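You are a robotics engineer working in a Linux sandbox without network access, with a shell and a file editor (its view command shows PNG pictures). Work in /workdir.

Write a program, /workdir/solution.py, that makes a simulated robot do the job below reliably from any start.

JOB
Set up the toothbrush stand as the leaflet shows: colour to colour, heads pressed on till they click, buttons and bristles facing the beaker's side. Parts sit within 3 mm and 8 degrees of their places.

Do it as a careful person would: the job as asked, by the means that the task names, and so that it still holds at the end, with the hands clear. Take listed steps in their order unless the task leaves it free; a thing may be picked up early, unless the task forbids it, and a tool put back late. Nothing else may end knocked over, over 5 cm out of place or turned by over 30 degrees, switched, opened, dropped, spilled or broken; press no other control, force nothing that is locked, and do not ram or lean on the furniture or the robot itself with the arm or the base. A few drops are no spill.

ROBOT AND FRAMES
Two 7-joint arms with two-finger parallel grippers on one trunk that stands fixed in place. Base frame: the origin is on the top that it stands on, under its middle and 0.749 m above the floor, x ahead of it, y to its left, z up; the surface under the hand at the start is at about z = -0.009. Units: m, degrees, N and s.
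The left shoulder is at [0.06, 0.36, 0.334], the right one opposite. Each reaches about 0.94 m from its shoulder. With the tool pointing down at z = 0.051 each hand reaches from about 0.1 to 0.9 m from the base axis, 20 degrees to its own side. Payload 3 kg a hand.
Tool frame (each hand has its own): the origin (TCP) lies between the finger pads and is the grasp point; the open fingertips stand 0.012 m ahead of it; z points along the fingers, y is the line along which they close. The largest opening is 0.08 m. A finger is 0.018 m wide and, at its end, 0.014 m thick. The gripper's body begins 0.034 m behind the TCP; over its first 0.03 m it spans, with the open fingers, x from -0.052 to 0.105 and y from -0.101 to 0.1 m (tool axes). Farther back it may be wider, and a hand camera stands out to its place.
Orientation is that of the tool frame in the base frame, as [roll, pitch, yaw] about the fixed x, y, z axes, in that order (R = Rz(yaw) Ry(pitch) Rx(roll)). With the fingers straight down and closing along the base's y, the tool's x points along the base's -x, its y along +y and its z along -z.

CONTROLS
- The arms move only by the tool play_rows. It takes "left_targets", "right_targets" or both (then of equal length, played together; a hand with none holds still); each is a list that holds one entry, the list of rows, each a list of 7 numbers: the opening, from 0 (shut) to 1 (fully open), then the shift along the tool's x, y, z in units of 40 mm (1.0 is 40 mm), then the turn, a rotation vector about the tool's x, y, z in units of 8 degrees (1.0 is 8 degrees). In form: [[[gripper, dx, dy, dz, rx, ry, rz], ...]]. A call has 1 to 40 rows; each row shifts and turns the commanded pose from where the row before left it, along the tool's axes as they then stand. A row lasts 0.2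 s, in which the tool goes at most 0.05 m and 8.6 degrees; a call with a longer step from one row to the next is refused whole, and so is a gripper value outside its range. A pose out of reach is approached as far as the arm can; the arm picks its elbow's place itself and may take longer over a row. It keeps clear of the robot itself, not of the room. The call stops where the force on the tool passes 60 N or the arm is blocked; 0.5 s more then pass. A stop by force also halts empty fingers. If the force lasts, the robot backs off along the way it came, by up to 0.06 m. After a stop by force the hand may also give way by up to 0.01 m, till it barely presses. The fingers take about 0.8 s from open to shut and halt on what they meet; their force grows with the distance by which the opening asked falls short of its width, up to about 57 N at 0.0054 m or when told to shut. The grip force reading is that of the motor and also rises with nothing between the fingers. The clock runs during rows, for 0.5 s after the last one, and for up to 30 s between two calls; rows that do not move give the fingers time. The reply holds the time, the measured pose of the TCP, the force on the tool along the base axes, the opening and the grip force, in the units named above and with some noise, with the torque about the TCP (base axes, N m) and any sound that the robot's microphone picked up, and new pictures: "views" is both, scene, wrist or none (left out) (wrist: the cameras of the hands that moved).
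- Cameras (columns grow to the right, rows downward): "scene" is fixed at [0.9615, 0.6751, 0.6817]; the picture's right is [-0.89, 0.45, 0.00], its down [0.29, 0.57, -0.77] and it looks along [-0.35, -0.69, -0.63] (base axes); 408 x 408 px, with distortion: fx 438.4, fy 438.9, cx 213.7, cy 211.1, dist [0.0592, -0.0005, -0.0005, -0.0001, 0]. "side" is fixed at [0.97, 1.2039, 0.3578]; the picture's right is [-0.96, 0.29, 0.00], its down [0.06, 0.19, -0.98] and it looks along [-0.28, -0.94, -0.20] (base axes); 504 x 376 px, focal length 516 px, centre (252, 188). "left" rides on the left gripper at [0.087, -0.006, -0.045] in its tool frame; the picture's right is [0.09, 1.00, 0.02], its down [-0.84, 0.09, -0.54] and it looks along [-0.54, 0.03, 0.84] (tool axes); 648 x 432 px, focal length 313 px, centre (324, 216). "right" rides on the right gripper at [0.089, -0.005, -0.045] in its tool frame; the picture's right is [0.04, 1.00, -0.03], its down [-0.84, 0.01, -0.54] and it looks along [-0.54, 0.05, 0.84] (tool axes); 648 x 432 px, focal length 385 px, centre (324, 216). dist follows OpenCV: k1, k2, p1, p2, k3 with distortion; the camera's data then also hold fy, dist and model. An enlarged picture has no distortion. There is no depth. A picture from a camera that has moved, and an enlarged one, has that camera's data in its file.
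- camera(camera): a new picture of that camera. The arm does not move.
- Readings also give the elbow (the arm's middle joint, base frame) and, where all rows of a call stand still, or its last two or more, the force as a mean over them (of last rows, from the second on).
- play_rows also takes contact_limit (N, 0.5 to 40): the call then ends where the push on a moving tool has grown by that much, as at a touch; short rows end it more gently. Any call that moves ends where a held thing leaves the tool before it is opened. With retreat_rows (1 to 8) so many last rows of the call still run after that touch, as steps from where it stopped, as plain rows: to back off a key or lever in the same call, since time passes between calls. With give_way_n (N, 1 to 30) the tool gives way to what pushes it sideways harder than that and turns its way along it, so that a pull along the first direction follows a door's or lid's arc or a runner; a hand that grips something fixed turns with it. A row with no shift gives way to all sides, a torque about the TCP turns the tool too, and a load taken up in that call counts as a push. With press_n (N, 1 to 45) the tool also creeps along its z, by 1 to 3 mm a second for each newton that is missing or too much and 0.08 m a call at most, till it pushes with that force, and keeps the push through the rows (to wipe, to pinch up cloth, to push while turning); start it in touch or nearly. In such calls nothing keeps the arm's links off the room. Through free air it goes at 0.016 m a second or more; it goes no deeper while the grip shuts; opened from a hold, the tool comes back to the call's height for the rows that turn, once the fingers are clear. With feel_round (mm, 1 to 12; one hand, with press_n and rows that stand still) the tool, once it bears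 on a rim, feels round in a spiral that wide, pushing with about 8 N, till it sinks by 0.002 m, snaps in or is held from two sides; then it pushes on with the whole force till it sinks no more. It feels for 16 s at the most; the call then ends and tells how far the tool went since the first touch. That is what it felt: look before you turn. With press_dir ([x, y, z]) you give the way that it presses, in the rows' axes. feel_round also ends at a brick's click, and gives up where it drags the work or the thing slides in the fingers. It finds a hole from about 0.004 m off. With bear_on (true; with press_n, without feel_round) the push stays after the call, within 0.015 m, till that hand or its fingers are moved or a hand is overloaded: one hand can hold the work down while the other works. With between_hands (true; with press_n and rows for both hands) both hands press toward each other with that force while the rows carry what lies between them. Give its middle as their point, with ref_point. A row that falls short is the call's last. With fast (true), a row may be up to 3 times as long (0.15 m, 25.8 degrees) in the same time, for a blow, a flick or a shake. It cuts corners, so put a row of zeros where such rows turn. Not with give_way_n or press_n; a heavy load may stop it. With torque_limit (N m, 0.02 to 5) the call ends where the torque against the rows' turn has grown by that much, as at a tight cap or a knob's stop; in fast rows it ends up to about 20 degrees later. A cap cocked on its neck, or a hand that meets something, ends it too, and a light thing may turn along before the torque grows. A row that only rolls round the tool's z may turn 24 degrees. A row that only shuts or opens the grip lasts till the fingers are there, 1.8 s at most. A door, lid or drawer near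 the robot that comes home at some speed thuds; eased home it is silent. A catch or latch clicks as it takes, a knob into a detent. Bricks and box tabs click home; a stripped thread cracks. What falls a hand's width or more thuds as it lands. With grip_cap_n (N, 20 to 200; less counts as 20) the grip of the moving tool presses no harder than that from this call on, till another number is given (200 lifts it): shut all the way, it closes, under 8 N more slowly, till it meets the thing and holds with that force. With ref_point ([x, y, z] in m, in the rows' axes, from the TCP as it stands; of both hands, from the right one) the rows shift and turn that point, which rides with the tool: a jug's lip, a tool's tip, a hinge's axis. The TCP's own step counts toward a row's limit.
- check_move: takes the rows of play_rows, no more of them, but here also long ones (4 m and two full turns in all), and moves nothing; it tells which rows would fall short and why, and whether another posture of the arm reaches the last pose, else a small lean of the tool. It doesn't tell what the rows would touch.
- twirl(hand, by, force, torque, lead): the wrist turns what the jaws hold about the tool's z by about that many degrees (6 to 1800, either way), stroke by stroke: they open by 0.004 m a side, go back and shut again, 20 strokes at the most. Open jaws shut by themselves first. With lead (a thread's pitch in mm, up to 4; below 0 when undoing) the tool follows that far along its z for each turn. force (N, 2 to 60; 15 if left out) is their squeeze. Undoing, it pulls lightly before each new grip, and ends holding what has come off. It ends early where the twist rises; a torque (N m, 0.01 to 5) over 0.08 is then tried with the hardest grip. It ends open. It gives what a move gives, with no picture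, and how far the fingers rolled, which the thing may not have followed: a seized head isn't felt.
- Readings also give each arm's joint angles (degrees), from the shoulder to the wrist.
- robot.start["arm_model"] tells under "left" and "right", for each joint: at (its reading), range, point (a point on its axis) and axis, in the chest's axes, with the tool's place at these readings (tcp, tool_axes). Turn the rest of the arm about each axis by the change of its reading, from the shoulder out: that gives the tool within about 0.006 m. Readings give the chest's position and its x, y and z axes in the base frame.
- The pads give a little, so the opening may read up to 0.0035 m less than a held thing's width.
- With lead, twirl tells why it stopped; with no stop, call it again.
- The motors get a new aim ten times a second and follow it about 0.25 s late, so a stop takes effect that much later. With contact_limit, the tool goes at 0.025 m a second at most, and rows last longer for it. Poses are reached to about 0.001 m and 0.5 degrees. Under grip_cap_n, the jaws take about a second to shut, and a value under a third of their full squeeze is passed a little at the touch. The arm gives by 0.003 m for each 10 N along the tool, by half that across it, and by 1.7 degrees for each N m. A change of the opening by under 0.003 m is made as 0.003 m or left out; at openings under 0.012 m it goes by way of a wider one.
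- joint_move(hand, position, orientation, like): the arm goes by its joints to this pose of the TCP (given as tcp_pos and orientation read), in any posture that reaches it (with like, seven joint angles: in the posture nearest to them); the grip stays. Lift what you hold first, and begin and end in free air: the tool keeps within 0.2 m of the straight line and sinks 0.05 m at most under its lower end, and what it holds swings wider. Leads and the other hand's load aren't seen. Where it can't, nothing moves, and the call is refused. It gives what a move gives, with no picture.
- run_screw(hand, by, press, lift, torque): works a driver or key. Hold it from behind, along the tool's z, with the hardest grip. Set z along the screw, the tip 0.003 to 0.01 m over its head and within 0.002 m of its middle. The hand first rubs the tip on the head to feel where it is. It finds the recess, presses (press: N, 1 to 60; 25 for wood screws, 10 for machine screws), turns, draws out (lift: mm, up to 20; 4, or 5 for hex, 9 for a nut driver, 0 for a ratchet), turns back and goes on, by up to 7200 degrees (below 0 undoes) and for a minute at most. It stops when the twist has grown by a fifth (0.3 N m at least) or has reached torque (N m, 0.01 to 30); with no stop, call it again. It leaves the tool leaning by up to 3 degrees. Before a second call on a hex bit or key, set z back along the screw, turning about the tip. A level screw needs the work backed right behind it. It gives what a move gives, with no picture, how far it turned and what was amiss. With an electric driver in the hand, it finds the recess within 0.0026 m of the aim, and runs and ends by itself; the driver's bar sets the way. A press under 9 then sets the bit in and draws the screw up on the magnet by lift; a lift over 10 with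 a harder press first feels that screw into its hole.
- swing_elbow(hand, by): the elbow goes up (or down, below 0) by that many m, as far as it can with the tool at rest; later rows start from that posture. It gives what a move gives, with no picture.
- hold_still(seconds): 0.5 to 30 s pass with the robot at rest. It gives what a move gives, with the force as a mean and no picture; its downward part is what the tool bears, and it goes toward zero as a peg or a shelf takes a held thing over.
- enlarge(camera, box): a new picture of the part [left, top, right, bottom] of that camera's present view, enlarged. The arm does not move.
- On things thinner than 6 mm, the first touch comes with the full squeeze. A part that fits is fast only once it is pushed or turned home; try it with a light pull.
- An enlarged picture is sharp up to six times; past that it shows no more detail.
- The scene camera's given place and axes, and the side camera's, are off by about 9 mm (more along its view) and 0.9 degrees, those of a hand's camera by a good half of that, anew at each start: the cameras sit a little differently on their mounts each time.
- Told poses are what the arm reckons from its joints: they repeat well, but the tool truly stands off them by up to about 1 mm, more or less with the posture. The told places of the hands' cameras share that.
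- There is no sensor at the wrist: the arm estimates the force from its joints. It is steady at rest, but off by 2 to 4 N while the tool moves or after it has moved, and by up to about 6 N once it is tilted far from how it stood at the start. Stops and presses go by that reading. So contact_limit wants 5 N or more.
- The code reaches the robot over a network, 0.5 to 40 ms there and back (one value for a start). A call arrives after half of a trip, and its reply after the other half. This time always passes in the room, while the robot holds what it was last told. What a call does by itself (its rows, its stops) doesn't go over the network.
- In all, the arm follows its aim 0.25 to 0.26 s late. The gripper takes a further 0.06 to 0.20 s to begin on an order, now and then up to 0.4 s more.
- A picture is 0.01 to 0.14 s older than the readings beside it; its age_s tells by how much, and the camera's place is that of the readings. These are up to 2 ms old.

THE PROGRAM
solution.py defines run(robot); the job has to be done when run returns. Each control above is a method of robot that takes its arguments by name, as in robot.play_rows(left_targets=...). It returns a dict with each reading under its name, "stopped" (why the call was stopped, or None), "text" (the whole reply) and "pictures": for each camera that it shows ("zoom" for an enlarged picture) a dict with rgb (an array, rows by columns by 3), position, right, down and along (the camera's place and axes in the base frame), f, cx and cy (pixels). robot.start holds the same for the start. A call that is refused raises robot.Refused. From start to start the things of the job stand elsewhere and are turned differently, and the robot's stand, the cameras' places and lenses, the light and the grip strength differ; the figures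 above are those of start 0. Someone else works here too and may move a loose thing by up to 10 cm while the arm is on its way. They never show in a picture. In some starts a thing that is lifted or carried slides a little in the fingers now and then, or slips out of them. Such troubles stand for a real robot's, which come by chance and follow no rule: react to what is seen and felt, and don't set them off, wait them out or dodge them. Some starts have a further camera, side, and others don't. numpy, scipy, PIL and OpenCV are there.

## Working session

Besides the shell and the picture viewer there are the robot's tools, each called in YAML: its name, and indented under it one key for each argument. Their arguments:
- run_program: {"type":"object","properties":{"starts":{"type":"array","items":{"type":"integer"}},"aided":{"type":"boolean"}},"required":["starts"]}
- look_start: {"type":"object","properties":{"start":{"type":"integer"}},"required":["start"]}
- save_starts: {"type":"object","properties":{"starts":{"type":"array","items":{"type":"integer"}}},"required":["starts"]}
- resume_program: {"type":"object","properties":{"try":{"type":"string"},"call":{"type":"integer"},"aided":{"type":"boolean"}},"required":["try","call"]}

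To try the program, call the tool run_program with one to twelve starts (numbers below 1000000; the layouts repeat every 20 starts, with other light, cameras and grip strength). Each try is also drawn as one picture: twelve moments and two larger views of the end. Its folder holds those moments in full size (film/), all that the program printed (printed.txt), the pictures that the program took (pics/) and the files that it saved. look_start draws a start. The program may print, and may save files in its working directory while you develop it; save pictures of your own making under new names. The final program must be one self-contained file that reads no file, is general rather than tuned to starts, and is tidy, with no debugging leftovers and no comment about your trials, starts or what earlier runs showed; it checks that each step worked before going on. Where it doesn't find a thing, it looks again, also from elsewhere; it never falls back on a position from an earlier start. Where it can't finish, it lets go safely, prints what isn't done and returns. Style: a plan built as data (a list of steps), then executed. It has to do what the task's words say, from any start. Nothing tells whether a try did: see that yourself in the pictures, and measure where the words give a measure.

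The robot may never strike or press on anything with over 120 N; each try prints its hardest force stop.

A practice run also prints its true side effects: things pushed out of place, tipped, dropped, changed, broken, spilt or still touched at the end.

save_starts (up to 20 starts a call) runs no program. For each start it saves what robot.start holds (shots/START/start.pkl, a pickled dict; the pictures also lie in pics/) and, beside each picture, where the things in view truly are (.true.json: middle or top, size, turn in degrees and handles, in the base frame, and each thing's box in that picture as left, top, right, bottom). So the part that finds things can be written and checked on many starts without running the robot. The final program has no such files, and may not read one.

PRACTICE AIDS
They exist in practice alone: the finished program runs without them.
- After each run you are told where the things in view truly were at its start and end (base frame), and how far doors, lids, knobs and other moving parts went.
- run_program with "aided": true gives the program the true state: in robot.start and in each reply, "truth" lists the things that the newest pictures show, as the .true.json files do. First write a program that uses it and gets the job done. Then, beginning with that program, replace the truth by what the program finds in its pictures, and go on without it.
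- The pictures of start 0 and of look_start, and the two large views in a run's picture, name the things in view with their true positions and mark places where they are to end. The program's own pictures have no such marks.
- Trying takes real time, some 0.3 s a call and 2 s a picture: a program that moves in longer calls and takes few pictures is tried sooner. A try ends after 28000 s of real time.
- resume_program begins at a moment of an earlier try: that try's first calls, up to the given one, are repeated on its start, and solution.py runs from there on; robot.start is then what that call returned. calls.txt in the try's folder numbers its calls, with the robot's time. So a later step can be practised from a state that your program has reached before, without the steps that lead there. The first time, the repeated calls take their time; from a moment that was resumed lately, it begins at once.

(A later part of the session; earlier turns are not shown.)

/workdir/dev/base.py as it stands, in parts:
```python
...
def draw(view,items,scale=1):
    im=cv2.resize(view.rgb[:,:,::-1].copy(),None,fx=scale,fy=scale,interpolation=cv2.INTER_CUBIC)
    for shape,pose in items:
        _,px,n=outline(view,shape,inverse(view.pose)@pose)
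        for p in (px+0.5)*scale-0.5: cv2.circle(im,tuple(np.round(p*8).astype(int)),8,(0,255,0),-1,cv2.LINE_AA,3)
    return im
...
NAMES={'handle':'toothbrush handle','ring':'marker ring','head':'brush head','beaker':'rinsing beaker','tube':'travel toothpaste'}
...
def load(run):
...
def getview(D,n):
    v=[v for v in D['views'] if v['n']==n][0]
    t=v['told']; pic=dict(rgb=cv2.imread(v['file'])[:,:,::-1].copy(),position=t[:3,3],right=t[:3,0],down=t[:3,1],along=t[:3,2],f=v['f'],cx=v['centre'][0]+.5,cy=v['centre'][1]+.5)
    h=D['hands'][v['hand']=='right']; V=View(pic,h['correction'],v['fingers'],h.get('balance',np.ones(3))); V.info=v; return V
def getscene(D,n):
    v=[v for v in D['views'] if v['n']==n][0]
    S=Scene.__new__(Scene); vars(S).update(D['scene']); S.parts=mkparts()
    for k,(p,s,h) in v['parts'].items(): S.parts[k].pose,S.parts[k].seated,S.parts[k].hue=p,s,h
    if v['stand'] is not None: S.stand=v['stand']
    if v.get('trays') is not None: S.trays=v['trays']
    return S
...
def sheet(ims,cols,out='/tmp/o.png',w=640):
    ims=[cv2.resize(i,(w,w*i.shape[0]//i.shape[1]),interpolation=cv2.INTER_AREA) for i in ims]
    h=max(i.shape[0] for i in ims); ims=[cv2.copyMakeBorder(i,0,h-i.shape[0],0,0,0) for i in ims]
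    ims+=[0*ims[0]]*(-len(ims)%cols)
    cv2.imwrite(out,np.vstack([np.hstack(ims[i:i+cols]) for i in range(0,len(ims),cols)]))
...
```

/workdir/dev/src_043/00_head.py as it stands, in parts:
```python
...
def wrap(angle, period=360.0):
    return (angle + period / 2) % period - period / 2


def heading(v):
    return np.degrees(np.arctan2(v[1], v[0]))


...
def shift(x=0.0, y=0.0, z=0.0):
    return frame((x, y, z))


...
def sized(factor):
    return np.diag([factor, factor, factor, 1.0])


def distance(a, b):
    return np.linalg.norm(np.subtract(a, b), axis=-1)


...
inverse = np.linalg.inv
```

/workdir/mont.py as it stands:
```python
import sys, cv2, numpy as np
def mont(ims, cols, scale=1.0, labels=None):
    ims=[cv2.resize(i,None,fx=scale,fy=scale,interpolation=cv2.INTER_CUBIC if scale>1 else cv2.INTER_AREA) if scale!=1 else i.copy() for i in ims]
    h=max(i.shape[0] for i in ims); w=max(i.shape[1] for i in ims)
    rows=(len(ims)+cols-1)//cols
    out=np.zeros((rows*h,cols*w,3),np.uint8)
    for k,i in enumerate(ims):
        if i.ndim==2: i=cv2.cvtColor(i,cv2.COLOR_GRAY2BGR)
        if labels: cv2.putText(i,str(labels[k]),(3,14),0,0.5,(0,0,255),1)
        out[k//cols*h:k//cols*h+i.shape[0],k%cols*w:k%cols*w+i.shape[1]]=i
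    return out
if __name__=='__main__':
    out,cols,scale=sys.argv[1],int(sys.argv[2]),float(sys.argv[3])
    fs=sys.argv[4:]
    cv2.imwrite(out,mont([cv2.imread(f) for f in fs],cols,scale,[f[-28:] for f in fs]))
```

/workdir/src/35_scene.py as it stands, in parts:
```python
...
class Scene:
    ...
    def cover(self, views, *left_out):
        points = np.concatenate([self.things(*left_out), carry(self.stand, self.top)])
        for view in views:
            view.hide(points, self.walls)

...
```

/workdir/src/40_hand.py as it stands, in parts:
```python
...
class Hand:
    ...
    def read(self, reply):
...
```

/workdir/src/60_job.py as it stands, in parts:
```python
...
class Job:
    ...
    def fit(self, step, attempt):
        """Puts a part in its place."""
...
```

run_program:
  starts: [285,303,310]
  aided: true

```text
start 285: the program ran to its end; ended at 1338 s after 886 calls; force stops 0; side effects: none; picture: runs/048_start285/film.png
truly, at the start (base frame, m): toothbrush stand middle [0.521, 0.111, 0.012], turned 93.0 degrees; toothbrush handle middle [0.469, -0.172, 0.075], turned 85.0 degrees; marker ring middle [0.42, 0.359, 0.007], turned -24.0 degrees; toothbrush handle middle [0.521, -0.178, 0.075], turned -40.0 degrees; marker ring middle [0.638, 0.344, 0.003], turned 5.0 degrees; toothbrush handle middle [0.44, -0.254, 0.075], turned 115.0 degrees; marker ring middle [0.624, 0.516, 0.003], turned 160.0 degrees; toothbrush handle middle [0.545, -0.232, 0.075], turned -95.0 degrees; marker ring middle [0.396, 0.468, 0.007], turned -66.0 degrees; rinsing beaker middle [0.622, -0.202, 0.039], turned -40.0 degrees; travel toothpaste middle [0.527, 0.459, 0.064], turned 44.0 degrees; brush head middle [0.463, 0.288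, 0.037], turned 13.0 degrees; brush head middle [0.479, 0.333, 0.037], turned 132.0 degrees; brush head middle [0.478, 0.413, 0.037], turned 75.0 degrees; brush head middle [0.453, 0.448, 0.037], turned 89.0 degrees; handle tray middle [0.549, -0.208, 0.004], turned 91.0 degrees
truly, at the end (base frame, m): toothbrush stand middle [0.521, 0.111, 0.012], turned 93.0 degrees; toothbrush handle middle [0.485, 0.022, 0.079], turned 99.0 degrees; marker ring middle [0.485, 0.022, 0.128], turned -54.0 degrees; toothbrush handle middle [0.483, 0.081, 0.079], turned 87.0 degrees; marker ring middle [0.482, 0.081, 0.128], turned -25.0 degrees; toothbrush handle middle [0.48, 0.137, 0.079], turned 97.0 degrees; marker ring middle [0.481, 0.138, 0.128], turned 117.0 degrees; toothbrush handle middle [0.476, 0.196, 0.079], turned 88.0 degrees; marker ring middle [0.476, 0.196, 0.128], turned -106.0 degrees; rinsing beaker middle [0.555, 0.056, 0.051], turned 8.0 degrees; travel toothpaste middle [0.548, 0.17, 0.072], turned -87.0 degrees; brush head middle [0.482, 0.138, 0.167], turned 92.0 degrees; brush head middle [0.487, 0.022, 0.167], turned 93.0 degrees; brush head middle [0.484, 0.081, 0.167], turned 92.0 degrees; brush head middle [0.478, 0.196, 0.167], turned 92.0 degrees; hand towel middle [0.366, -0.802, 0.407], its own corners [[0.347, -0.637, 0.264], [0.373, -0.959, 0.265], [0.387, -0.967, 0.266], [0.357, -0.649, 0.266]], 9% lying open
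Setback (1x): there is no room to take the ring (yellow).
Setback (2x): the head (teal) does not sit right.
Setback (9x): the head (orange) has not clicked.
Setback (3x): the head (purple) has not clicked.
Setback (2x): the head (purple) does not sit right.
Setback (1x): the head (yellow) does not sit right.
Setback (3x): a part is out of place.
The toothbrush stand is set up.

start 303: the program ran to its end; ended at 1451 s after 924 calls; force stops 0; side effects: none; picture: runs/048_start303/film.png
truly, at the start (base frame, m): toothbrush stand middle [0.517, -0.116, 0.005], turned 120.0 degrees; toothbrush handle middle [0.564, -0.448, 0.069], turned 144.0 degrees; marker ring middle [0.45, 0.299, -0.004], turned 51.0 degrees; toothbrush handle middle [0.531, -0.353, 0.069], turned 150.0 degrees; marker ring middle [0.417, 0.246, 0.0], turned 40.0 degrees; toothbrush handle middle [0.496, -0.461, 0.069], turned 143.0 degrees; marker ring middle [0.578, 0.304, -0.004], turned -89.0 degrees; toothbrush handle middle [0.475, -0.347, 0.069], turned 44.0 degrees; marker ring middle [0.648, 0.175, 0.0], turned -43.0 degrees; rinsing beaker middle [0.643, -0.359, 0.033], turned -151.0 degrees; travel toothpaste middle [0.568, 0.096, 0.058], turned 27.0 degrees; brush head middle [0.516, 0.097, 0.031], turned 80.0 degrees; brush head middle [0.496, 0.118, 0.031], turned 136.0 degrees; brush head middle [0.495, 0.17, 0.031], turned 76.0 degrees; brush head middle [0.507, 0.225, 0.031], turned 67.0 degrees; brush head tray middle [0.522, 0.153, 0.0], turned 83.0 degrees
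truly, at the end (base frame, m): toothbrush stand middle [0.517, -0.116, 0.005], turned 120.0 degrees; toothbrush handle middle [0.526, -0.212, 0.074], turned 90.0 degrees; marker ring middle [0.526, -0.212, 0.123], turned -21.0 degrees; toothbrush handle middle [0.496, -0.162, 0.074], turned 124.0 degrees; marker ring middle [0.496, -0.162, 0.123], turned 20.0 degrees; toothbrush handle middle [0.467, -0.111, 0.074], turned 113.0 degrees; marker ring middle [0.467, -0.111, 0.123], turned -134.0 degrees; toothbrush handle middle [0.438, -0.06, 0.074], turned 121.0 degrees; marker ring middle [0.438, -0.06, 0.123], turned -69.0 degrees; rinsing beaker middle [0.643, -0.359, 0.033], turned -151.0 degrees; travel toothpaste middle [0.619, -0.02, 0.054], turned 32.0 degrees; brush head middle [0.439, -0.059, 0.163], turned 125.0 degrees; brush head middle [0.469, -0.11, 0.163], turned 121.0 degrees; brush head middle [0.528, -0.212, 0.163], turned 106.0 degrees; brush head middle [0.498, -0.161, 0.163], turned 118.0 degrees; handle tray middle [0.557, -0.419, -0.003], turned 96.0 degrees

start 310: the program ran to its end; ended at 1471 s after 965 calls; force stops 2, the hardest at 60 N; side effects: none; picture: runs/048_start310/film.png
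truly, at the start (base frame, m): toothbrush stand middle [0.453, -0.028, 0.006], turned 121.0 degrees; toothbrush handle middle [0.667, -0.18, 0.065], turned 117.0 degrees; marker ring middle [0.418, 0.302, -0.003], turned 14.0 degrees; toothbrush handle middle [0.696, -0.266, 0.065], turned 66.0 degrees; marker ring middle [0.209, 0.198, 0.001], turned 41.0 degrees; toothbrush handle middle [0.638, -0.338, 0.065], turned -66.0 degrees; marker ring middle [0.321, 0.389, -0.003], turned -59.0 degrees; toothbrush handle middle [0.599, -0.251, 0.065], turned -106.0 degrees; marker ring middle [0.337, 0.22, 0.001], turned 143.0 degrees; rinsing beaker middle [0.717, -0.132, 0.032], turned 55.0 degrees; travel toothpaste middle [0.279, 0.085, 0.054], turned -162.0 degrees; brush head middle [0.372, 0.159, 0.029], turned 143.0 degrees; brush head middle [0.31, 0.171, 0.029], turned 132.0 degrees; brush head middle [0.269, 0.212, 0.029], turned 122.0 degrees; brush head middle [0.242, 0.246, 0.029], turned 132.0 degrees; handle tray middle [0.692, -0.229, -0.001], turned 123.0 degrees
truly, at the end (base frame, m): toothbrush stand middle [0.412, -0.087, 0.006], turned 123.0 degrees; toothbrush handle middle [0.425, -0.175, 0.069], turned 129.0 degrees; marker ring middle [0.425, -0.176, 0.114], turned -18.0 degrees; toothbrush handle middle [0.395, -0.13, 0.069], turned 119.0 degrees; marker ring middle [0.395, -0.13, 0.114], turned 7.0 degrees; toothbrush handle middle [0.367, -0.085, 0.069], turned 119.0 degrees; marker ring middle [0.366, -0.085, 0.114], turned -151.0 degrees; toothbrush handle middle [0.336, -0.04, 0.069], turned 127.0 degrees; marker ring middle [0.336, -0.04, 0.114], turned 72.0 degrees; rinsing beaker middle [0.464, -0.118, 0.043], turned 132.0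 degrees; travel toothpaste middle [0.405, -0.027, 0.062], turned 123.0 degrees; brush head middle [0.426, -0.175, 0.15], turned 124.0 degrees; brush head middle [0.338, -0.039, 0.15], turned 122.0 degrees; brush head middle [0.397, -0.129, 0.15], turned 123.0 degrees; brush head middle [0.368, -0.085, 0.15], turned 123.0 degrees
Setback (1x): the stand's top is not felt where it was seen.
Setback (7x): the head (teal) has not clicked.
Setback (1x): the head (teal) does not sit right.
Setback (3x): the head (orange) has not clicked.
Setback (1x): the head (orange) does not sit right.
Setback (1x): the head (purple) does not sit right.
Setback (1x): the head (yellow) does not sit right.
Setback (6x): a part is out of place.
The toothbrush stand is set up.
```

```bash
cd /workdir && for r in runs/048_*; do echo == $r; grep -E "head|pressed|SETBACK|heard|look handle" $r/log.txt | sed -n '/STEP fit head/,$p' | grep -vE "STEP fit|TRUTH off" | sed 's/  */ /g' | cut -c1-110 | head -75; done
```

```text
== runs/048_start285
[263 p59] sits head (teal) [ 9.9 306.7 -131.2] 38.7 38.7 0.0
[267 p60] look head (teal) 0.90 0.58 [-1. 2.2 0.5] [0.3 0.1 0.8]
[268 p60] pick head (teal) left 0.7 [476.3 332.9 51.2] lean 0 turn 180 open 20.5
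[272 p60] SETBACK inject -16
[279 p61] heard snap
[279 p61] pressed 31.5 True [ 2.7 -2.6 -0.2]
[283 p62] look head (teal) 0.81 0.53 [-0.8 -0.2 -0.3] [ 0. -0.1 -16.5]
[283 p62] sits head (teal) [-1.1 -0.4 -0.3] -16.5 16.5 0.1
[283 p62] SETBACK the head (teal) does not sit right
[283 p62] sits head (teal) [-1.1 -0.4 -0.3] -16.5 16.5 0.1
[287 p63] look head (teal) 0.80 0.52 [-0.4 -0.1 0. ] [-0. -0. 0.2]
[288 p63] pick head (teal) left 0.0 [484.1 23.3 182.2] lean 0 turn 180 open 20.5
[292 p63] pressed 26.1 True [ 1.5 -2.3 -0.2]
[297 p64] look head (teal) 0.83 0.49 [-0.5 -0.7 -0.1] [ 0.1 1.6 -7.1]
[297 p64] sits head (teal) [-1.6 -1.2 -0.1] -4.6 4.6 1.6
[297 p64] SETBACK the head (teal) does not sit right
[297 p64] sits head (teal) [-1.6 -1.2 -0.1] -4.6 4.6 1.6
[301 p65] look head (teal) 0.75 0.57 [-0.2 -0. 0.2] [0. 0.1 0.3]
[302 p65] pick head (teal) left 0.0 [484.8 22.4 182.4] lean 0 turn 180 open 20.5
[306 p65] pressed 23.7 True [ 2.3 -2.9 -0.1]
[311 p66] look head (teal) 0.78 0.61 [-1.4 -0.3 0.1] [-0.2 0.9 -1.1]
[311 p66] sits head (teal) [-1.7 -1. 0.1] -0.4 0.4 0.9
[314 p66] sits head (orange) [ 12.7 332.7 -131.5] -18.0 18.0 0.0
[318 p67] look head (orange) 0.92 1.01 [0.6 2.7 1.2] [-0.3 -0.1 0.4]
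[319 p67] pick head (orange) left 1.1 [475.6 413.9 51.2] lean 0 turn 90 open 28.1
[323 p67] SETBACK inject 40
[333 p68] pressed 52.7 False [ 5.7 -4.7 0.1]
[337 p69] look head (orange) 0.85 0.93 [-2.2 2.6 -0. ] [ 0.4 0.2 34.1]
[337 p69] SETBACK the head (orange) has not clicked
[340 p69] sits head (orange) [-1.5 1.9 0.3] 33.9 33.9 0.4
[344 p70] look head (orange) 0.81 0.47 [-0.3 -0.7 -0.1] [ 0.3 0.2 -0.6]
[345 p70] pick head (orange) left 0.4 [481.3 80.6 182.4] lean 0 turn 180 open 20.5
[354 p70] pressed 53.7 False [ 4.9 -2.6 -0.1]
[358 p71] look head (orange) 0.80 0.27 [-0.7 0.2 0.3] [-0. 0.9 11.4]
[358 p71] SETBACK the head (orange) has not clicked
[361 p71] sits head (orange) [-1.1 1.1 0.1] -1.4 6.2 0.9
[365 p72] look head (orange) 0.81 0.54 [ 0.2 -0.1 -0.1] [-0. 0.1 -0. ]
[366 p72] pick head (orange) left 0.3 [482.3 80.6 182.1] lean 0 turn 180 open 20.5
[375 p72] pressed 52.7 False [ 4.9 -2.4 -0.2]
[379 p73] look head (orange) 0.82 0.20 [-1.8 0.4 0.4] [-0. 1.9 2.2]
[379 p73] SETBACK the head (orange) has not clicked
[382 p73] sits head (orange) [-1.2 1.2 0.5] -7.0 7.3 1.9
[386 p74] look head (orange) 0.92 0.80 [ 0.8 -0.6 -0.3] [-0.4 0. 0.1]
[387 p74] pick head (orange) left 0.3 [483.4 80.4 182.2] lean 0 turn -0 open 20.5
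[397 p74] pressed 57.2 False [ 6.6 -3. -0.4]
[401 p75] look head (orange) 0.93 0.80 [-2.7 0.2 0.2] [-0.6 2. 0.1]
[401 p75] SETBACK the head (orange) has not clicked
[404 p75] sits head (orange) [-0.3 0.6 0.1] -8.4 8.4 2.0
[408 p76] look head (orange) 0.86 1.06 [-0. 1.2 1. ] [-0. -0. 0.4]
[409 p76] pick head (orange) left 0.0 [483.6 81.7 183.2] lean 0 turn 90 open 28.1
[418 p76] pressed 52.6 False [ 5.2 -1.7 0.7]
[422 p77] look head (orange) 0.90 1.06 [-1. -0.9 -0.1] [ 0.6 -0.5 1.3]
[422 p77] SETBACK the head (orange) has not clicked
[427 p77] sits head (orange) [0. 1.3 0.7] -7.2 7.7 0.8
[431 p78] look head (orange) 0.88 0.94 [-0.2 -1.3 -0.6] [-0. -0. -0.8]
[432 p78] pick head (orange) right 0.6 [482.2 79.4 182.3] lean 0 turn -90 open 28.1
[441 p78] pressed 54.4 False [ 3.4 2. -0.3]
[445 p79] look head (orange) 0.86 0.93 [-0. -0.3 0.3] [-0.8 -0.3 -0.5]
[445 p79] SETBACK the head (orange) has not clicked
[450 p79] sits head (orange) [ 0.3 -0.5 0.1] -9.1 9.1 0.8
[454 p80] look head (orange) 0.80 1.07 [-0.5 1.5 0.4] [0. 0.1 1.1]
[455 p80] pick head (orange) left 0.8 [482.5 81.2 182.6] lean 0 turn 105 open 30.6
[465 p80] pressed 57.7 False [ 4.7 -3.4 -0.5]
[469 p81] look head (orange) 0.83 1.07 [-0.3 0.7 0.7] [1. 0. 2.4]
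[469 p81] SETBACK the head (orange) has not clicked
[472 p81] sits head (orange) [-0.3 1.9 0.5] -6.7 7.9 1.0
[476 p82] look head (orange) 0.88 1.09 [ 0.2 -0.4 0.1] [-0.2 0. -0.9]
[477 p82] pick head (orange) left 0.8 [482.5 80.7 182.8] lean 0 turn 75 open 30.6
[486 p82] pressed 53.1 False [ 4.2 -3.1 0.7]
[490 p83] look head (orange) 0.89 1.15 [-0.2 1.2 0.4] [ 0.4 -0.6 0.8]
[490 p83] SETBACK the head (orange) has not clicked
[496 p83] sits head (orange) [0.2 1.3 0.9] -8.5 8.5 0.7
[501 p84] look head (orange) 0.83 1.05 [-0.1 -1.4 -1. ] [ 0.1 -0.1 0.4]
[502 p84] pick head (orange) right 1.1 [482.4 79.5 182.1] lean 0 turn -105 open 30.6
[511 p84] pressed 52.8 False [ 3.8 2.2 -0.4]
== runs/048_start303
[267 p63] sits head (teal) [ 162.8 346.8 -133.7] -44.0 44.0 0.0
[272 p64] look head (teal) 0.86 1.01 [ 0.2 -0. 1. ] [ 0. -0. 0.2]
[273 p64] pick head (teal) right 1.5 [494.2 171. 45. ] lean 0 turn -90 open 28.4
[277 p64] SETBACK inject -100
[288 p65] pressed 55.1 False [ 5.4 -2.2 -2.9]
[292 p66] look head (teal) 0.84 1.02 [-0.6 -0.1 3.2] [ 0.1 0. -101. ]
[292 p66] SETBACK the head (teal) has not clicked
[300 p66] sits head (teal) [-0.4 0.2 0.4] -101.1 101.1 0.1
[304 p67] look head (teal) 0.83 0.95 [-0. -0.1 -0.1] [-0.2 -0. -0. ]
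[305 p67] pick head (teal) right 0.3 [ 525.1 -212.3 178.6] lean 0 turn -90 open 28.4
[314 p67] pressed 55.0 False [ 3.9 -2.5 -0.8]
[318 p68] look head (teal) 0.91 0.55 [-1. 0.7 0.7] [ 0. -0.1 -77.7]
[318 p68] SETBACK the head (teal) has not clicked
[327 p68] sits head (teal) [0.5 0.2 0.2] -65.6 65.6 0.1
[331 p69] look head (teal) 0.84 0.33 [-0.4 -0.2 0.2] [0.1 0. 0.3]
[332 p69] pick head (teal) right 0.2 [ 525.3 -212. 178.6] lean 0 turn 180 open 20.7
[341 p69] pressed 54.5 False [ 6.4 0.4 -1.6]
[345 p70] look head (teal) 0.82 0.89 [-0.3 -0.6 1.5] [ -0.4 -0.1 -82.2]
[345 p70] SETBACK the head (teal) has not clicked
[353 p70] sits head (teal) [ 0.1 -0.2 0.1] -54.8 54.8 0.4
[357 p71] look head (teal) 0.84 0.30 [0. 0. 0.2] [0.2 0.1 0. ]
[358 p71] pick head (teal) right 0.1 [ 525.7 -212.1 178.6] lean 0 turn 180 open 20.7
[367 p71] pressed 52.1 False [ 5.7 -0.1 -1.5]
[371 p72] look head (teal) 0.76 0.89 [-1.1 -0.2 1.5] [ -0.5 -0. -82.5]
[371 p72] SETBACK the head (teal) has not clicked
[378 p72] sits head (teal) [ 0.3 -0.4 0.5] -41.8 41.8 0.4
[382 p73] look head (teal) 0.84 0.34 [-0.2 0.1 -0.3] [0.1 0.1 0.3]
[383 p73] pick head (teal) right 0.1 [ 525.6 -212.1 178.5] lean 0 turn 180 open 20.7
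[392 p73] pressed 56.2 False [ 5.2 -0.6 -1.9]
[396 p74] look head (teal) 0.65 0.98 [-0.1 -0.1 2. ] [ -0.1 0. -82.2]
[396 p74] SETBACK the head (teal) has not clicked
[404 p74] sits head (teal) [ 0.4 -0.1 0.1] -28.4 54.2 0.1
[408 p75] look head (teal) 0.84 0.30 [-0.3 0.1 0.2] [ 0.2 -0.1 0. ]
[409 p75] pick head (teal) right 0.1 [ 525.5 -212.1 178.7] lean 0 turn 180 open 20.7
[418 p75] pressed 53.8 False [ 5.6 0. -1.2]
[422 p76] TRUTH moved brush head [0.526, -0.214, 0.163] 19.0 -> [0.528, -0.211, 0.163] 107.0 1
[422 p76] look head (teal) 0.81 0.98 [-0.2 -0.8 1.6] [ -0.5 0.8 -80.6]
[422 p76] SETBACK the head (teal) has not clicked
[429 p76] sits head (teal) [ 0.4 -0.6 0.5] -13.4 67.6 0.9
[433 p77] look head (teal) 0.86 0.98 [-0.1 -0. -0. ] [-0. -0. 0.2]
[434 p77] pick head (teal) right 0.0 [ 526. -211.9 178.8] lean 0 turn -90 open 28.4
[443 p77] pressed 49.6 False [ 7.9 -1.8 -3.3]
[447 p78] look head (teal) 0.91 0.50 [-1.1 -0.7 2.9] [ -0.4 -0. -82.1]
[447 p78] SETBACK the head (teal) has not clicked
[455 p78] sits head (teal) [ 0.5 -0. -0.1] -1.5 80.7 0.4
[459 p79] look head (teal) 0.87 0.98 [-0. 0. 0.1] [-0.1 0.2 -0.4]
[460 p79] pick head (teal) right 0.0 [ 525.8 -211.7 178.3] lean 0 turn -90 open 28.4
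[464 p79] heard snap
[464 p79] pressed 24.7 True [ 4.4 -1.3 -1. ]
[470 p80] look head (teal) 0.94 0.50 [-0.6 -0.5 0.1] [ -0.4 -0.1 -73.2]
[470 p80] sits head (teal) [ 0.6 -0.2 0.1] -74.8 74.8 0.4
[470 p80] SETBACK the head (teal) does not sit right
[470 p80] sits head (teal) [ 0.6 -0.2 0.1] -74.8 74.8 0.4
[474 p81] look head (teal) 0.87 0.89 [ 0.1 -0.2 -0.1] [-0.1 0.1 -0. ]
[475 p81] pick head (teal) right 0.2 [ 526.3 -212.1 178.2] lean 0 turn -90 open 28.4
[479 p81] pressed 25.8 True [ 3.9 -1.6 -0.7]
[484 p82] look head (teal) 0.88 1.14 [-1.5 0.8 0.2] [ -0.3 -0.2 -23.9]
[484 p82] sits head (teal) [ 0.6 -0. 0.2] -24.4 24.4 0.4
[484 p82] SETBACK the head (teal) does not sit right
[484 p82] sits head (teal) [ 0.6 -0. 0.2] -24.4 24.4 0.4
[488 p83] look head (teal) 0.81 0.97 [ 0.2 -0.3 0.2] [ 0.1 0.1 -1.1]
[489 p83] pick head (teal) right 0.1 [ 526.2 -212.1 178.6] lean 0 turn -90 open 28.4
[493 p83] pressed 25.2 True [ 3.6 -1.7 0.3]
[498 p84] look head (teal) 0.82 1.13 [-0.8 0.1 1. ] [ 0.4 0.2 -21.8]
[498 p84] sits head (teal) [ 0.6 -0.4 1. ] -17.8 17.8 0.5
[498 p84] SETBACK the head (teal) does not sit right
[498 p84] sits head (teal) [ 0.6 -0.4 1. ] -17.8 17.8 0.5
[502 p85] look head (teal) 0.89 0.57 [-0.2 0.4 -1.1] [-0.3 -0.4 -0.3]
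[503 p85] pick head (teal) right 1.1 [ 526. -211.8 178.2] lean 0 turn -0 open 20.7
[507 p85] pressed 25.0 True [ 4.4 -1.3 -0.7]
[512 p86] look head (teal) 0.92 0.84 [ 0.4 -0.4 0.1] [ -0. -0.2 -19.6]
[512 p86] sits head (teal) [ 0.8 -0. 0.1] -16.8 16.8 0.2
[512 p86] SETBACK the head (teal) does not sit right
[512 p86] sits head (teal) [ 0.8 -0. 0.1] -16.8 16.8 0.2
[517 p87] look head (teal) 0.90 1.06 [-0.2 0.1 0.4] [-0.1 0.1 0.6]
== runs/048_start310
[271 p63] sits head (teal) [ 134.6 311.3 -121.6] 21.6 21.6 0.0
[275 p64] look head (teal) 0.95 0.82 [ 0.1 -0.2 0.5] [-0. 0.2 0.2]
[276 p64] pick head (teal) left 0.9 [371.6 157.4 42.7] lean 0 turn -0 open 19.6
[280 p64] SETBACK inject -40
[290 p65] pressed 53.2 False [ 1.8 -8.1 -0.3]
[294 p66] look head (teal) 0.93 0.92 [-2. 0.7 0.4] [ 0.1 1. -40. ]
[294 p66] SETBACK the head (teal) has not clicked
[300 p66] sits head (teal) [-1.2 0.2 0.1] -39.9 39.9 0.9
[304 p67] look head (teal) 0.85 0.67 [-1.2 1.7 -0. ] [ 0.2 -0.2 0.6]
[305 p67] pick head (teal) right 0.1 [ 415.2 -177.8 164.6] lean 0 turn 180 open 19.6
[313 p67] pressed 52.3 False [ 4.8 1.3 -0.8]
[317 p68] look head (teal) 0.79 0.38 [ 0.7 -1. 0.4] [ 0.1 -0.1 -20.6]
[317 p68] SETBACK the head (teal) has not clicked
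[321 p68] sits head (teal) [-0.4 1.4 0.1] -7.7 7.7 0.1
[325 p69] look head (teal) 0.81 0.18 [-0.1 0.4 -0.6] [ 0. 0.2 -0.6]
[326 p69] pick head (teal) right 0.0 [ 415.9 -177.7 164. ] lean 0 turn 180 open 19.6
[336 p69] pressed 12.0 False [ 6.1 0.6 -0.7]
[340 p70] TRUTH moved brush head [0.418, -0.179, 0.15] 81.0 -> [0.42, -0.177, 0.15] 116.0 0
[340 p70] look head (teal) 0.78 0.39 [-3.1 -2. 0.6] [ 0.1 -0. -18.8]
[340 p70] SETBACK the head (teal) has not clicked
[344 p70] sits head (teal) [1.6 0.6 0. ] -4.9 10.7 0.1
[348 p71] look head (teal) 0.89 0.89 [ 0.5 0.1 -0.2] [-0.2 0.1 -0.8]
[349 p71] pick head (teal) right 0.0 [ 418.7 -177.5 164.3] lean 0 turn -90 open 26.6
[358 p71] pressed 55.0 False [ 8.7 0.8 -0.8]
[362 p72] look head (teal) 0.88 1.10 [ 1.5 -0. 0.8] [ 0.4 0.1 -17.7]
[362 p72] SETBACK the head (teal) has not clicked
[369 p72] sits head (teal) [3.5 0. 0.3] -0.0 13.9 0.4
[373 p73] look head (teal) 0.91 1.08 [-0.9 1. -0.6] [-0.1 -0.1 0.1]
[374 p73] pick head (teal) right 0.3 [ 419.3 -176.3 164.2] lean 0 turn 90 open 26.6
[383 p73] pressed 57.6 False [ 6.9 -1.1 -0.9]
[387 p74] look head (teal) 0.85 1.17 [-1. 0.4 0.4] [ 0. -0. -18.1]
[387 p74] SETBACK the head (teal) has not clicked
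[394 p74] sits head (teal) [ 3.1 1.7 -0.3] 2.0 16.7 0.1
[398 p75] look head (teal) 0.94 0.86 [ 1.2 -1.6 0.4] [-0. 0.2 -0.2]
[399 p75] pick head (teal) left 0.5 [ 420.1 -177.5 164.6] lean 0 turn -0 open 19.6
[409 p75] pressed 56.9 False [ 3. -6.3 -0.2]
[413 p76] look head (teal) 0.92 0.59 [-0.2 0.5 0.1] [ 0.4 -0.1 -16.8]
[413 p76] SETBACK the head (teal) has not clicked
[423 p76] sits head (teal) [3.3 0. 0. ] 6.6 19.7 0.4
[427 p77] look head (teal) 0.81 0.13 [-0.9 0.4 -0.1] [ 0. -0.3 0.2]
[428 p77] pick head (teal) right 0.0 [ 419.1 -177.2 164.4] lean 0 turn 180 open 19.6
[437 p77] pressed 56.4 False [ 9.3 -0.5 -0.4]
[441 p78] look head (teal) 0.84 0.38 [-0.6 -0.2 0.7] [ 0.1 -0.2 -17.1]
[441 p78] SETBACK the head (teal) has not clicked
[445 p78] sits head (teal) [2.6 0.3 0.3] 8.7 22.4 0.3
[449 p79] look head (teal) 0.89 0.95 [ 1.1 -0.2 0. ] [-0.1 0.2 -1.2]
[450 p79] pick head (teal) right 0.0 [ 420.2 -177.7 164.8] lean 0 turn -90 open 26.6
[459 p79] heard snap
[459 p79] pressed 1.5 True [10.4 -0.8 0. ]
[464 p80] TRUTH moved brush head [0.42, -0.177, 0.15] 116.0 -> [0.425, -0.175, 0.15] 107.0 0
[464 p80] look head (teal) 0.87 1.07 [-3.2 -1.2 -0.1] [ 0.4 -0.3 -16.3]
[464 p80] sits head (teal) [ 7.7 -0.2 -0.1] -13.8 13.8 0.5
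[464 p80] SETBACK the head (teal) does not sit right
[464 p80] sits head (teal) [ 7.7 -0.2 -0.1] -13.8 13.8 0.5
[468 p81] look head (teal) 0.91 0.67 [ 0.1 0.3 -0.1] [-0.1 -0.1 -0.2]
[469 p81] pick head (teal) right 0.5 [ 423.8 -175.2 164.2] lean 0 turn -0 open 19.6
[473 p81] pressed 25.9 True [11.8 -0.4 -0.7]
[478 p82] look head (teal) 0.93 0.72 [-0.5 -0.8 -0.8] [ 0.2 0.4 -1.9]
[478 p82] sits head (teal) [ 7.6 -0.5 -0.8] 0.7 0.7 0.4
[481 p82] sits head (orange) [ 73. 355.3 -122. ] 1.2 1.2 0.0
[485 p83] look head (orange) 0.93 0.98 [-1. 0.2 0.2] [ 0. -0. -0.3]
[486 p83] pick head (orange) right 1.5 [266.9 211.1 42.7] lean 0 turn -90 open 26.6
[490 p83] SETBACK inject 100
[500 p84] pressed 54.9 False [ 9.5 1.3 -2.7]
[504 p85] look head (orange) 0.85 1.08 [1.3 0.8 1.5] [ 0.1 1. 100.2]
[504 p85] SETBACK the head (orange) has not clicked
[510 p85] sits head (orange) [ 2.8 -0.3 -0.8] 100.2 100.2 0.9
[515 p86] look head (orange) 0.85 0.86 [-1. -0.9 0.7] [0. 0. 0.6]
[516 p86] pick head (orange) right 0.7 [ 393.4 -131.5 164.7] lean 0 turn 90 open 26.6
[525 p86] pressed 56.1 False [ 6. -1.1 -1.6]
[529 p87] look head (orange) 0.92 1.18 [-0.3 0.6 0.4] [-0.1 -0. 52.2]
[529 p87] SETBACK the head (orange) has not clicked
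[535 p87] sits head (orange) [ 2.6 0.7 -0.8] 40.6 40.6 0.1
[540 p88] look head (orange) 0.82 1.05 [ 0.9 -0.4 0.4] [ 0. -0.1 -0.3]
[541 p88] pick head (orange) right 0.3 [ 394.5 -130.8 164.5] lean 0 turn -90 open 26.6
```

```bash
cd /workdir && cat > dev/turns.py <<'E'
exec(open('dev/base.py').read())
import re
for f in sorted(glob.glob(f'runs/{sys.argv[1]}*/data.pkl')):
    run=f[5:-9]; D=load(run); L=open(f'runs/{run}/log.txt').read(); V={v['n']:v for v in D['views']}; print(run)
    for m in re.finditer(r'\[(\d+) p(\d+)\] pick head \((\w+)\) (\w+) \S+ \[(.*?)\] lean \d+ turn (\S+)((?:.*\n)*?).*pressed\s+(\S+) (\w+)',L):
        n=int(m.group(2)); pos=np.array(m.group(5).split(),float)/1e3
        if pos[2]<.12 or n+1 not in V: continue
        def y(n,name):
            ts=[t for t in V[n]['truth'] if t['name']==NAMES[name] and distance(t['centre'][:2],pos[:2])<.02]
            return wrap(ts[0]['yaw']-heading(V[n]['stand'][:3,1])) if ts else np.nan
        a=wrap(heading(V[n+1]['pose'][:3,0])-heading(V[n]['pose'][:3,0]))
        print(' ',m.group(1),m.group(3)[:3],m.group(4)[0],'hold',m.group(6),m.group(9),'hand %+.0f  head %+.0f>%+.0f (%+.0f) handle %+.0f>%+.0f (%+.0f)'%(a,y(n,'head'),y(n+1,'head'),y(n+1,'head')-y(n,'head'),y(n,'handle'),y(n+1,'handle'),y(n+1,'handle')-y(n,'handle')))
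E
python3 dev/turns.py 048; grep -h "stopped" runs/048_start310/log.txt
```

```text
048_start285
  288 tea l hold 180 True hand +19  head -17>-5 (+12) handle -3>+3 (+6)
  302 tea l hold 180 True hand +6  head -5>-0 (+5) handle +3>+6 (+3)
  345 ora l hold 180 False hand -47  head +33>-2 (-35) handle -1>-30 (-29)
  366 ora l hold 180 False hand -8  head -2>-7 (-5) handle -30>-30 (+0)
  387 ora l hold -0 False hand -2  head -7>-8 (-1) handle -30>-29 (+1)
  409 ora l hold 90 False hand -0  head -8>-8 (+0) handle -29>-29 (+0)
  432 ora r hold -90 False hand -1  head -8>-9 (-1) handle -29>-29 (+0)
  455 ora l hold 105 False hand +0  head -9>-7 (+2) handle -29>-28 (+1)
  477 ora l hold 75 False hand -3  head -7>-8 (-1) handle -28>-29 (-1)
  502 ora r hold -105 False hand -1  head -8>-9 (-1) handle -29>-29 (+0)
  527 ora r hold -75 True hand +9  head -9>-0 (+9) handle -29>-20 (+9)
  571 pur l hold 180 False hand +114  head -100>-8 (+92) handle +4>+30 (+26)
  591 pur l hold 180 False hand +35  head -8>+4 (+12) handle +30>+31 (+1)
  611 pur l hold 180 True hand -3  head +4>-12 (-16) handle +31>+5 (-26)
  625 pur l hold -0 True hand +14  head -12>-5 (+7) handle +5>+9 (+4)
  641 pur r hold -90 True hand +6  head -5>+1 (+6) handle +9>+14 (+5)
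  678 yel l hold 180 True hand -11  head +9>-0 (-9) handle -1>-7 (-6)
  698 ora l hold 105 True hand -5  head +1>-3 (-4) handle -19>-11 (+8)
  714 pur r hold -90 True hand +5  head +1>+2 (+1) handle +14>+13 (-1)
  730 yel l hold 180 True hand -1  head -0>-1 (-1) handle -7>-7 (+0)
  753 ora r hold -75 True hand +1  head -3>-1 (+2) handle -11>-6 (+5)
  769 pur l hold -0 True hand +3  head +2>-3 (-5) handle +13>+5 (-8)
  783 yel l hold 180 True hand +1  head -1>-1 (+0) handle -7>-5 (+2)
  805 pur r hold -90 True hand +8  head -3>-1 (+2) handle +5>+4 (-1)
048_start303
  305 tea r hold -90 False hand +113  head -101>-65 (+36) handle +2>+30 (+28)
  332 tea r hold 180 False hand +93  head -65>-54 (+11) handle +30>+30 (+0)
  358 tea r hold 180 False hand +95  head -54>-41 (+13) handle +30>+30 (+0)
  383 tea r hold 180 False hand +96  head -41>-28 (+13) handle +30>+30 (+0)
  409 tea r hold 180 False hand +96  head -28>-13 (+15) handle +30>+30 (+0)
  434 tea r hold -90 False hand +94  head -13>-2 (+11) handle +30>+30 (+0)
  460 tea r hold -90 True hand -0  head -2>-75 (-73) handle +30>-30 (-60)
  475 tea r hold -90 True hand +74  head -75>-25 (+50) handle -30>-30 (+0)
  489 tea r hold -90 True hand +28  head -25>-18 (+7) handle -30>-30 (+0)
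  503 tea r hold -0 True hand +21  head -18>-17 (+1) handle -30>-30 (+0)
  518 tea r hold 90 True hand +19  head -17>-14 (+3) handle -30>-30 (+0)
  559 ora r hold 180 True hand +18  head -16>-12 (+4) handle -3>-1 (+2)
  573 ora r hold -90 True hand +14  head -12>-8 (+4) handle -1>+1 (+2)
  587 ora r hold -0 True hand +9  head -8>-6 (+2) handle +1>+2 (+1)
  601 ora r hold 180 True hand +6  head -6>-2 (+4) handle +2>+4 (+2)
  644 pur r hold 180 True hand -44  head +39>+19 (-20) handle -1>-2 (-1)
  658 pur r hold 180 True hand -21  head +19>+15 (-4) handle -2>-4 (-2)
  672 pur r hold -90 True hand -18  head +15>+12 (-3) handle -4>-3 (+1)
  686 pur r hold 90 True hand -14  head +12>+8 (-4) handle -3>-3 (+0)
  702 pur l hold -0 True hand -10  head +8>+1 (-7) handle -3>-7 (-4)
  760 yel r hold 180 True hand -11  head +9>+9 (+0) handle +1>+4 (+3)
  774 yel r hold -90 True hand -11  head +9>+5 (-4) handle +4>+1 (-3)
048_start310
  305 tea r hold 180 False hand +53  head -40>-8 (+32) handle +1>+31 (+30)
  326 tea r hold 180 False hand +22  head -8>-5 (+3) handle +31>+30 (-1)
  349 tea r hold -90 False hand +22  head -5>-0 (+5) handle +30>+31 (+1)
  374 tea r hold 90 False hand +20  head -0>+2 (+2) handle +31>+32 (+1)
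  399 tea l hold -0 False hand +21  head +2>+7 (+5) handle +32>+32 (+0)
  428 tea r hold 180 False hand +19  head +7>+8 (+1) handle +32>+31 (-1)
  450 tea r hold -90 True hand -6  head +8>-14 (-22) handle +31>+5 (-26)
  469 tea r hold -0 True hand +16  head -14>+1 (+15) handle +5>+18 (+13)
  516 ora r hold 90 False hand -112  head +100>+41 (-59) handle +2>-28 (-30)
  541 ora r hold -90 False hand -68  head +41>-0 (-41) handle -28>-28 (+0)
  566 ora r hold -90 True hand -3  head -0>+19 (+19) handle -28>-0 (+28)
  580 ora r hold -90 True hand -21  head +19>-0 (-19) handle -0>-14 (-14)
  620 pur r hold -90 True hand -19  head +17>-0 (-17) handle +2>-11 (-13)
  658 yel r hold -90 True hand +10  head -8>+1 (+9) handle +1>+6 (+5)
  678 tea r hold 105 True hand +5  head -2>-0 (+2) handle +15>+13 (-2)
  695 ora l hold 90 True hand +2  head -2>-0 (+2) handle -16>-13 (+3)
  712 pur r hold -90 True hand -0  head -2>-2 (+0) handle -13>-8 (+5)
  732 tea r hold 105 True hand +2  head -0>+1 (+1) handle +13>+11 (-2)
  746 ora r hold 90 True hand -1  head -0>-2 (-2) handle -13>-12 (+1)
  760 pur r hold -90 True hand +0  head -2>-0 (+2) handle -8>-4 (+4)
  780 tea r hold 105 True hand +3  head +1>+1 (+0) handle +11>+8 (-3)
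  796 ora l hold 90 True hand +0  head -2>+1 (+3) handle -12>-8 (+4)
  818 tea r hold 105 True hand -2  head +1>+1 (+0) handle +8>+6 (-2)
  836 ora l hold 90 True hand +0  head +1>+1 (+0) handle -8>-6 (+2)
  919 ora r hold 90 True hand -2  head +1>-2 (-3) handle -6>-6 (+0)
  943 ora l hold 90 True hand +1  head -2>-0 (+2) handle -6>-4 (+2)
[53 p14] stopped stopped in row 11 (left hand): the force on the tool changed by as much as was asked; the commanded pose now lies on the row's line, as far along as the tool got
[335 p69] stopped stopped in row 5 (right hand): the force on the tool passed its limit at 60 N (the readings are from after the stop); the commanded pose is now the measured one
[459 p79] stopped stopped in row 4 (right hand): the force on the tool passed its limit at 60 N (the readings are from after the stop); the commanded pose is now the measured one
```

```bash
cd /workdir && cat > /tmp/t.py <<'E'
exec(open('dev/base.py').read())
ims=[]
for run,ns in(('044_start285',(74,63)),('048_start310',(65,84)),('041_start235',None)):
    D=load(run)
    if not ns: ns=[v['n'] for v in D['views'] if v['load'] and v['load'][0]=='head'][-3:-1]
    for n in ns:
        V=getview(D,n); S=getscene(D,n); p=S.parts[V.info['load']]; S.cover([V],p)
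        pose,share=S.fit(p,p.pose,[V],[.0015,.0005,.002,1.5,3,.01],.003,6,V.info['pose']@shift(z=.005))
        im=draw(V,[(p.shape,pose@sized(S.scale))]); c=cv2.Canny(np.uint8(V.cover<.13)*255,50,100); im[c>0]=(0,0,255)
        cv2.putText(im,'%s %d hold %.0f'%(run[-3:],n,heading(inverse(V.info['held'])[:3,0])),(5,20),0,.7,(0,0,255),2); ims.append(im)
sheet(ims,3,w=600)
E
python3 /tmp/t.py
```

```text
(no output)
```

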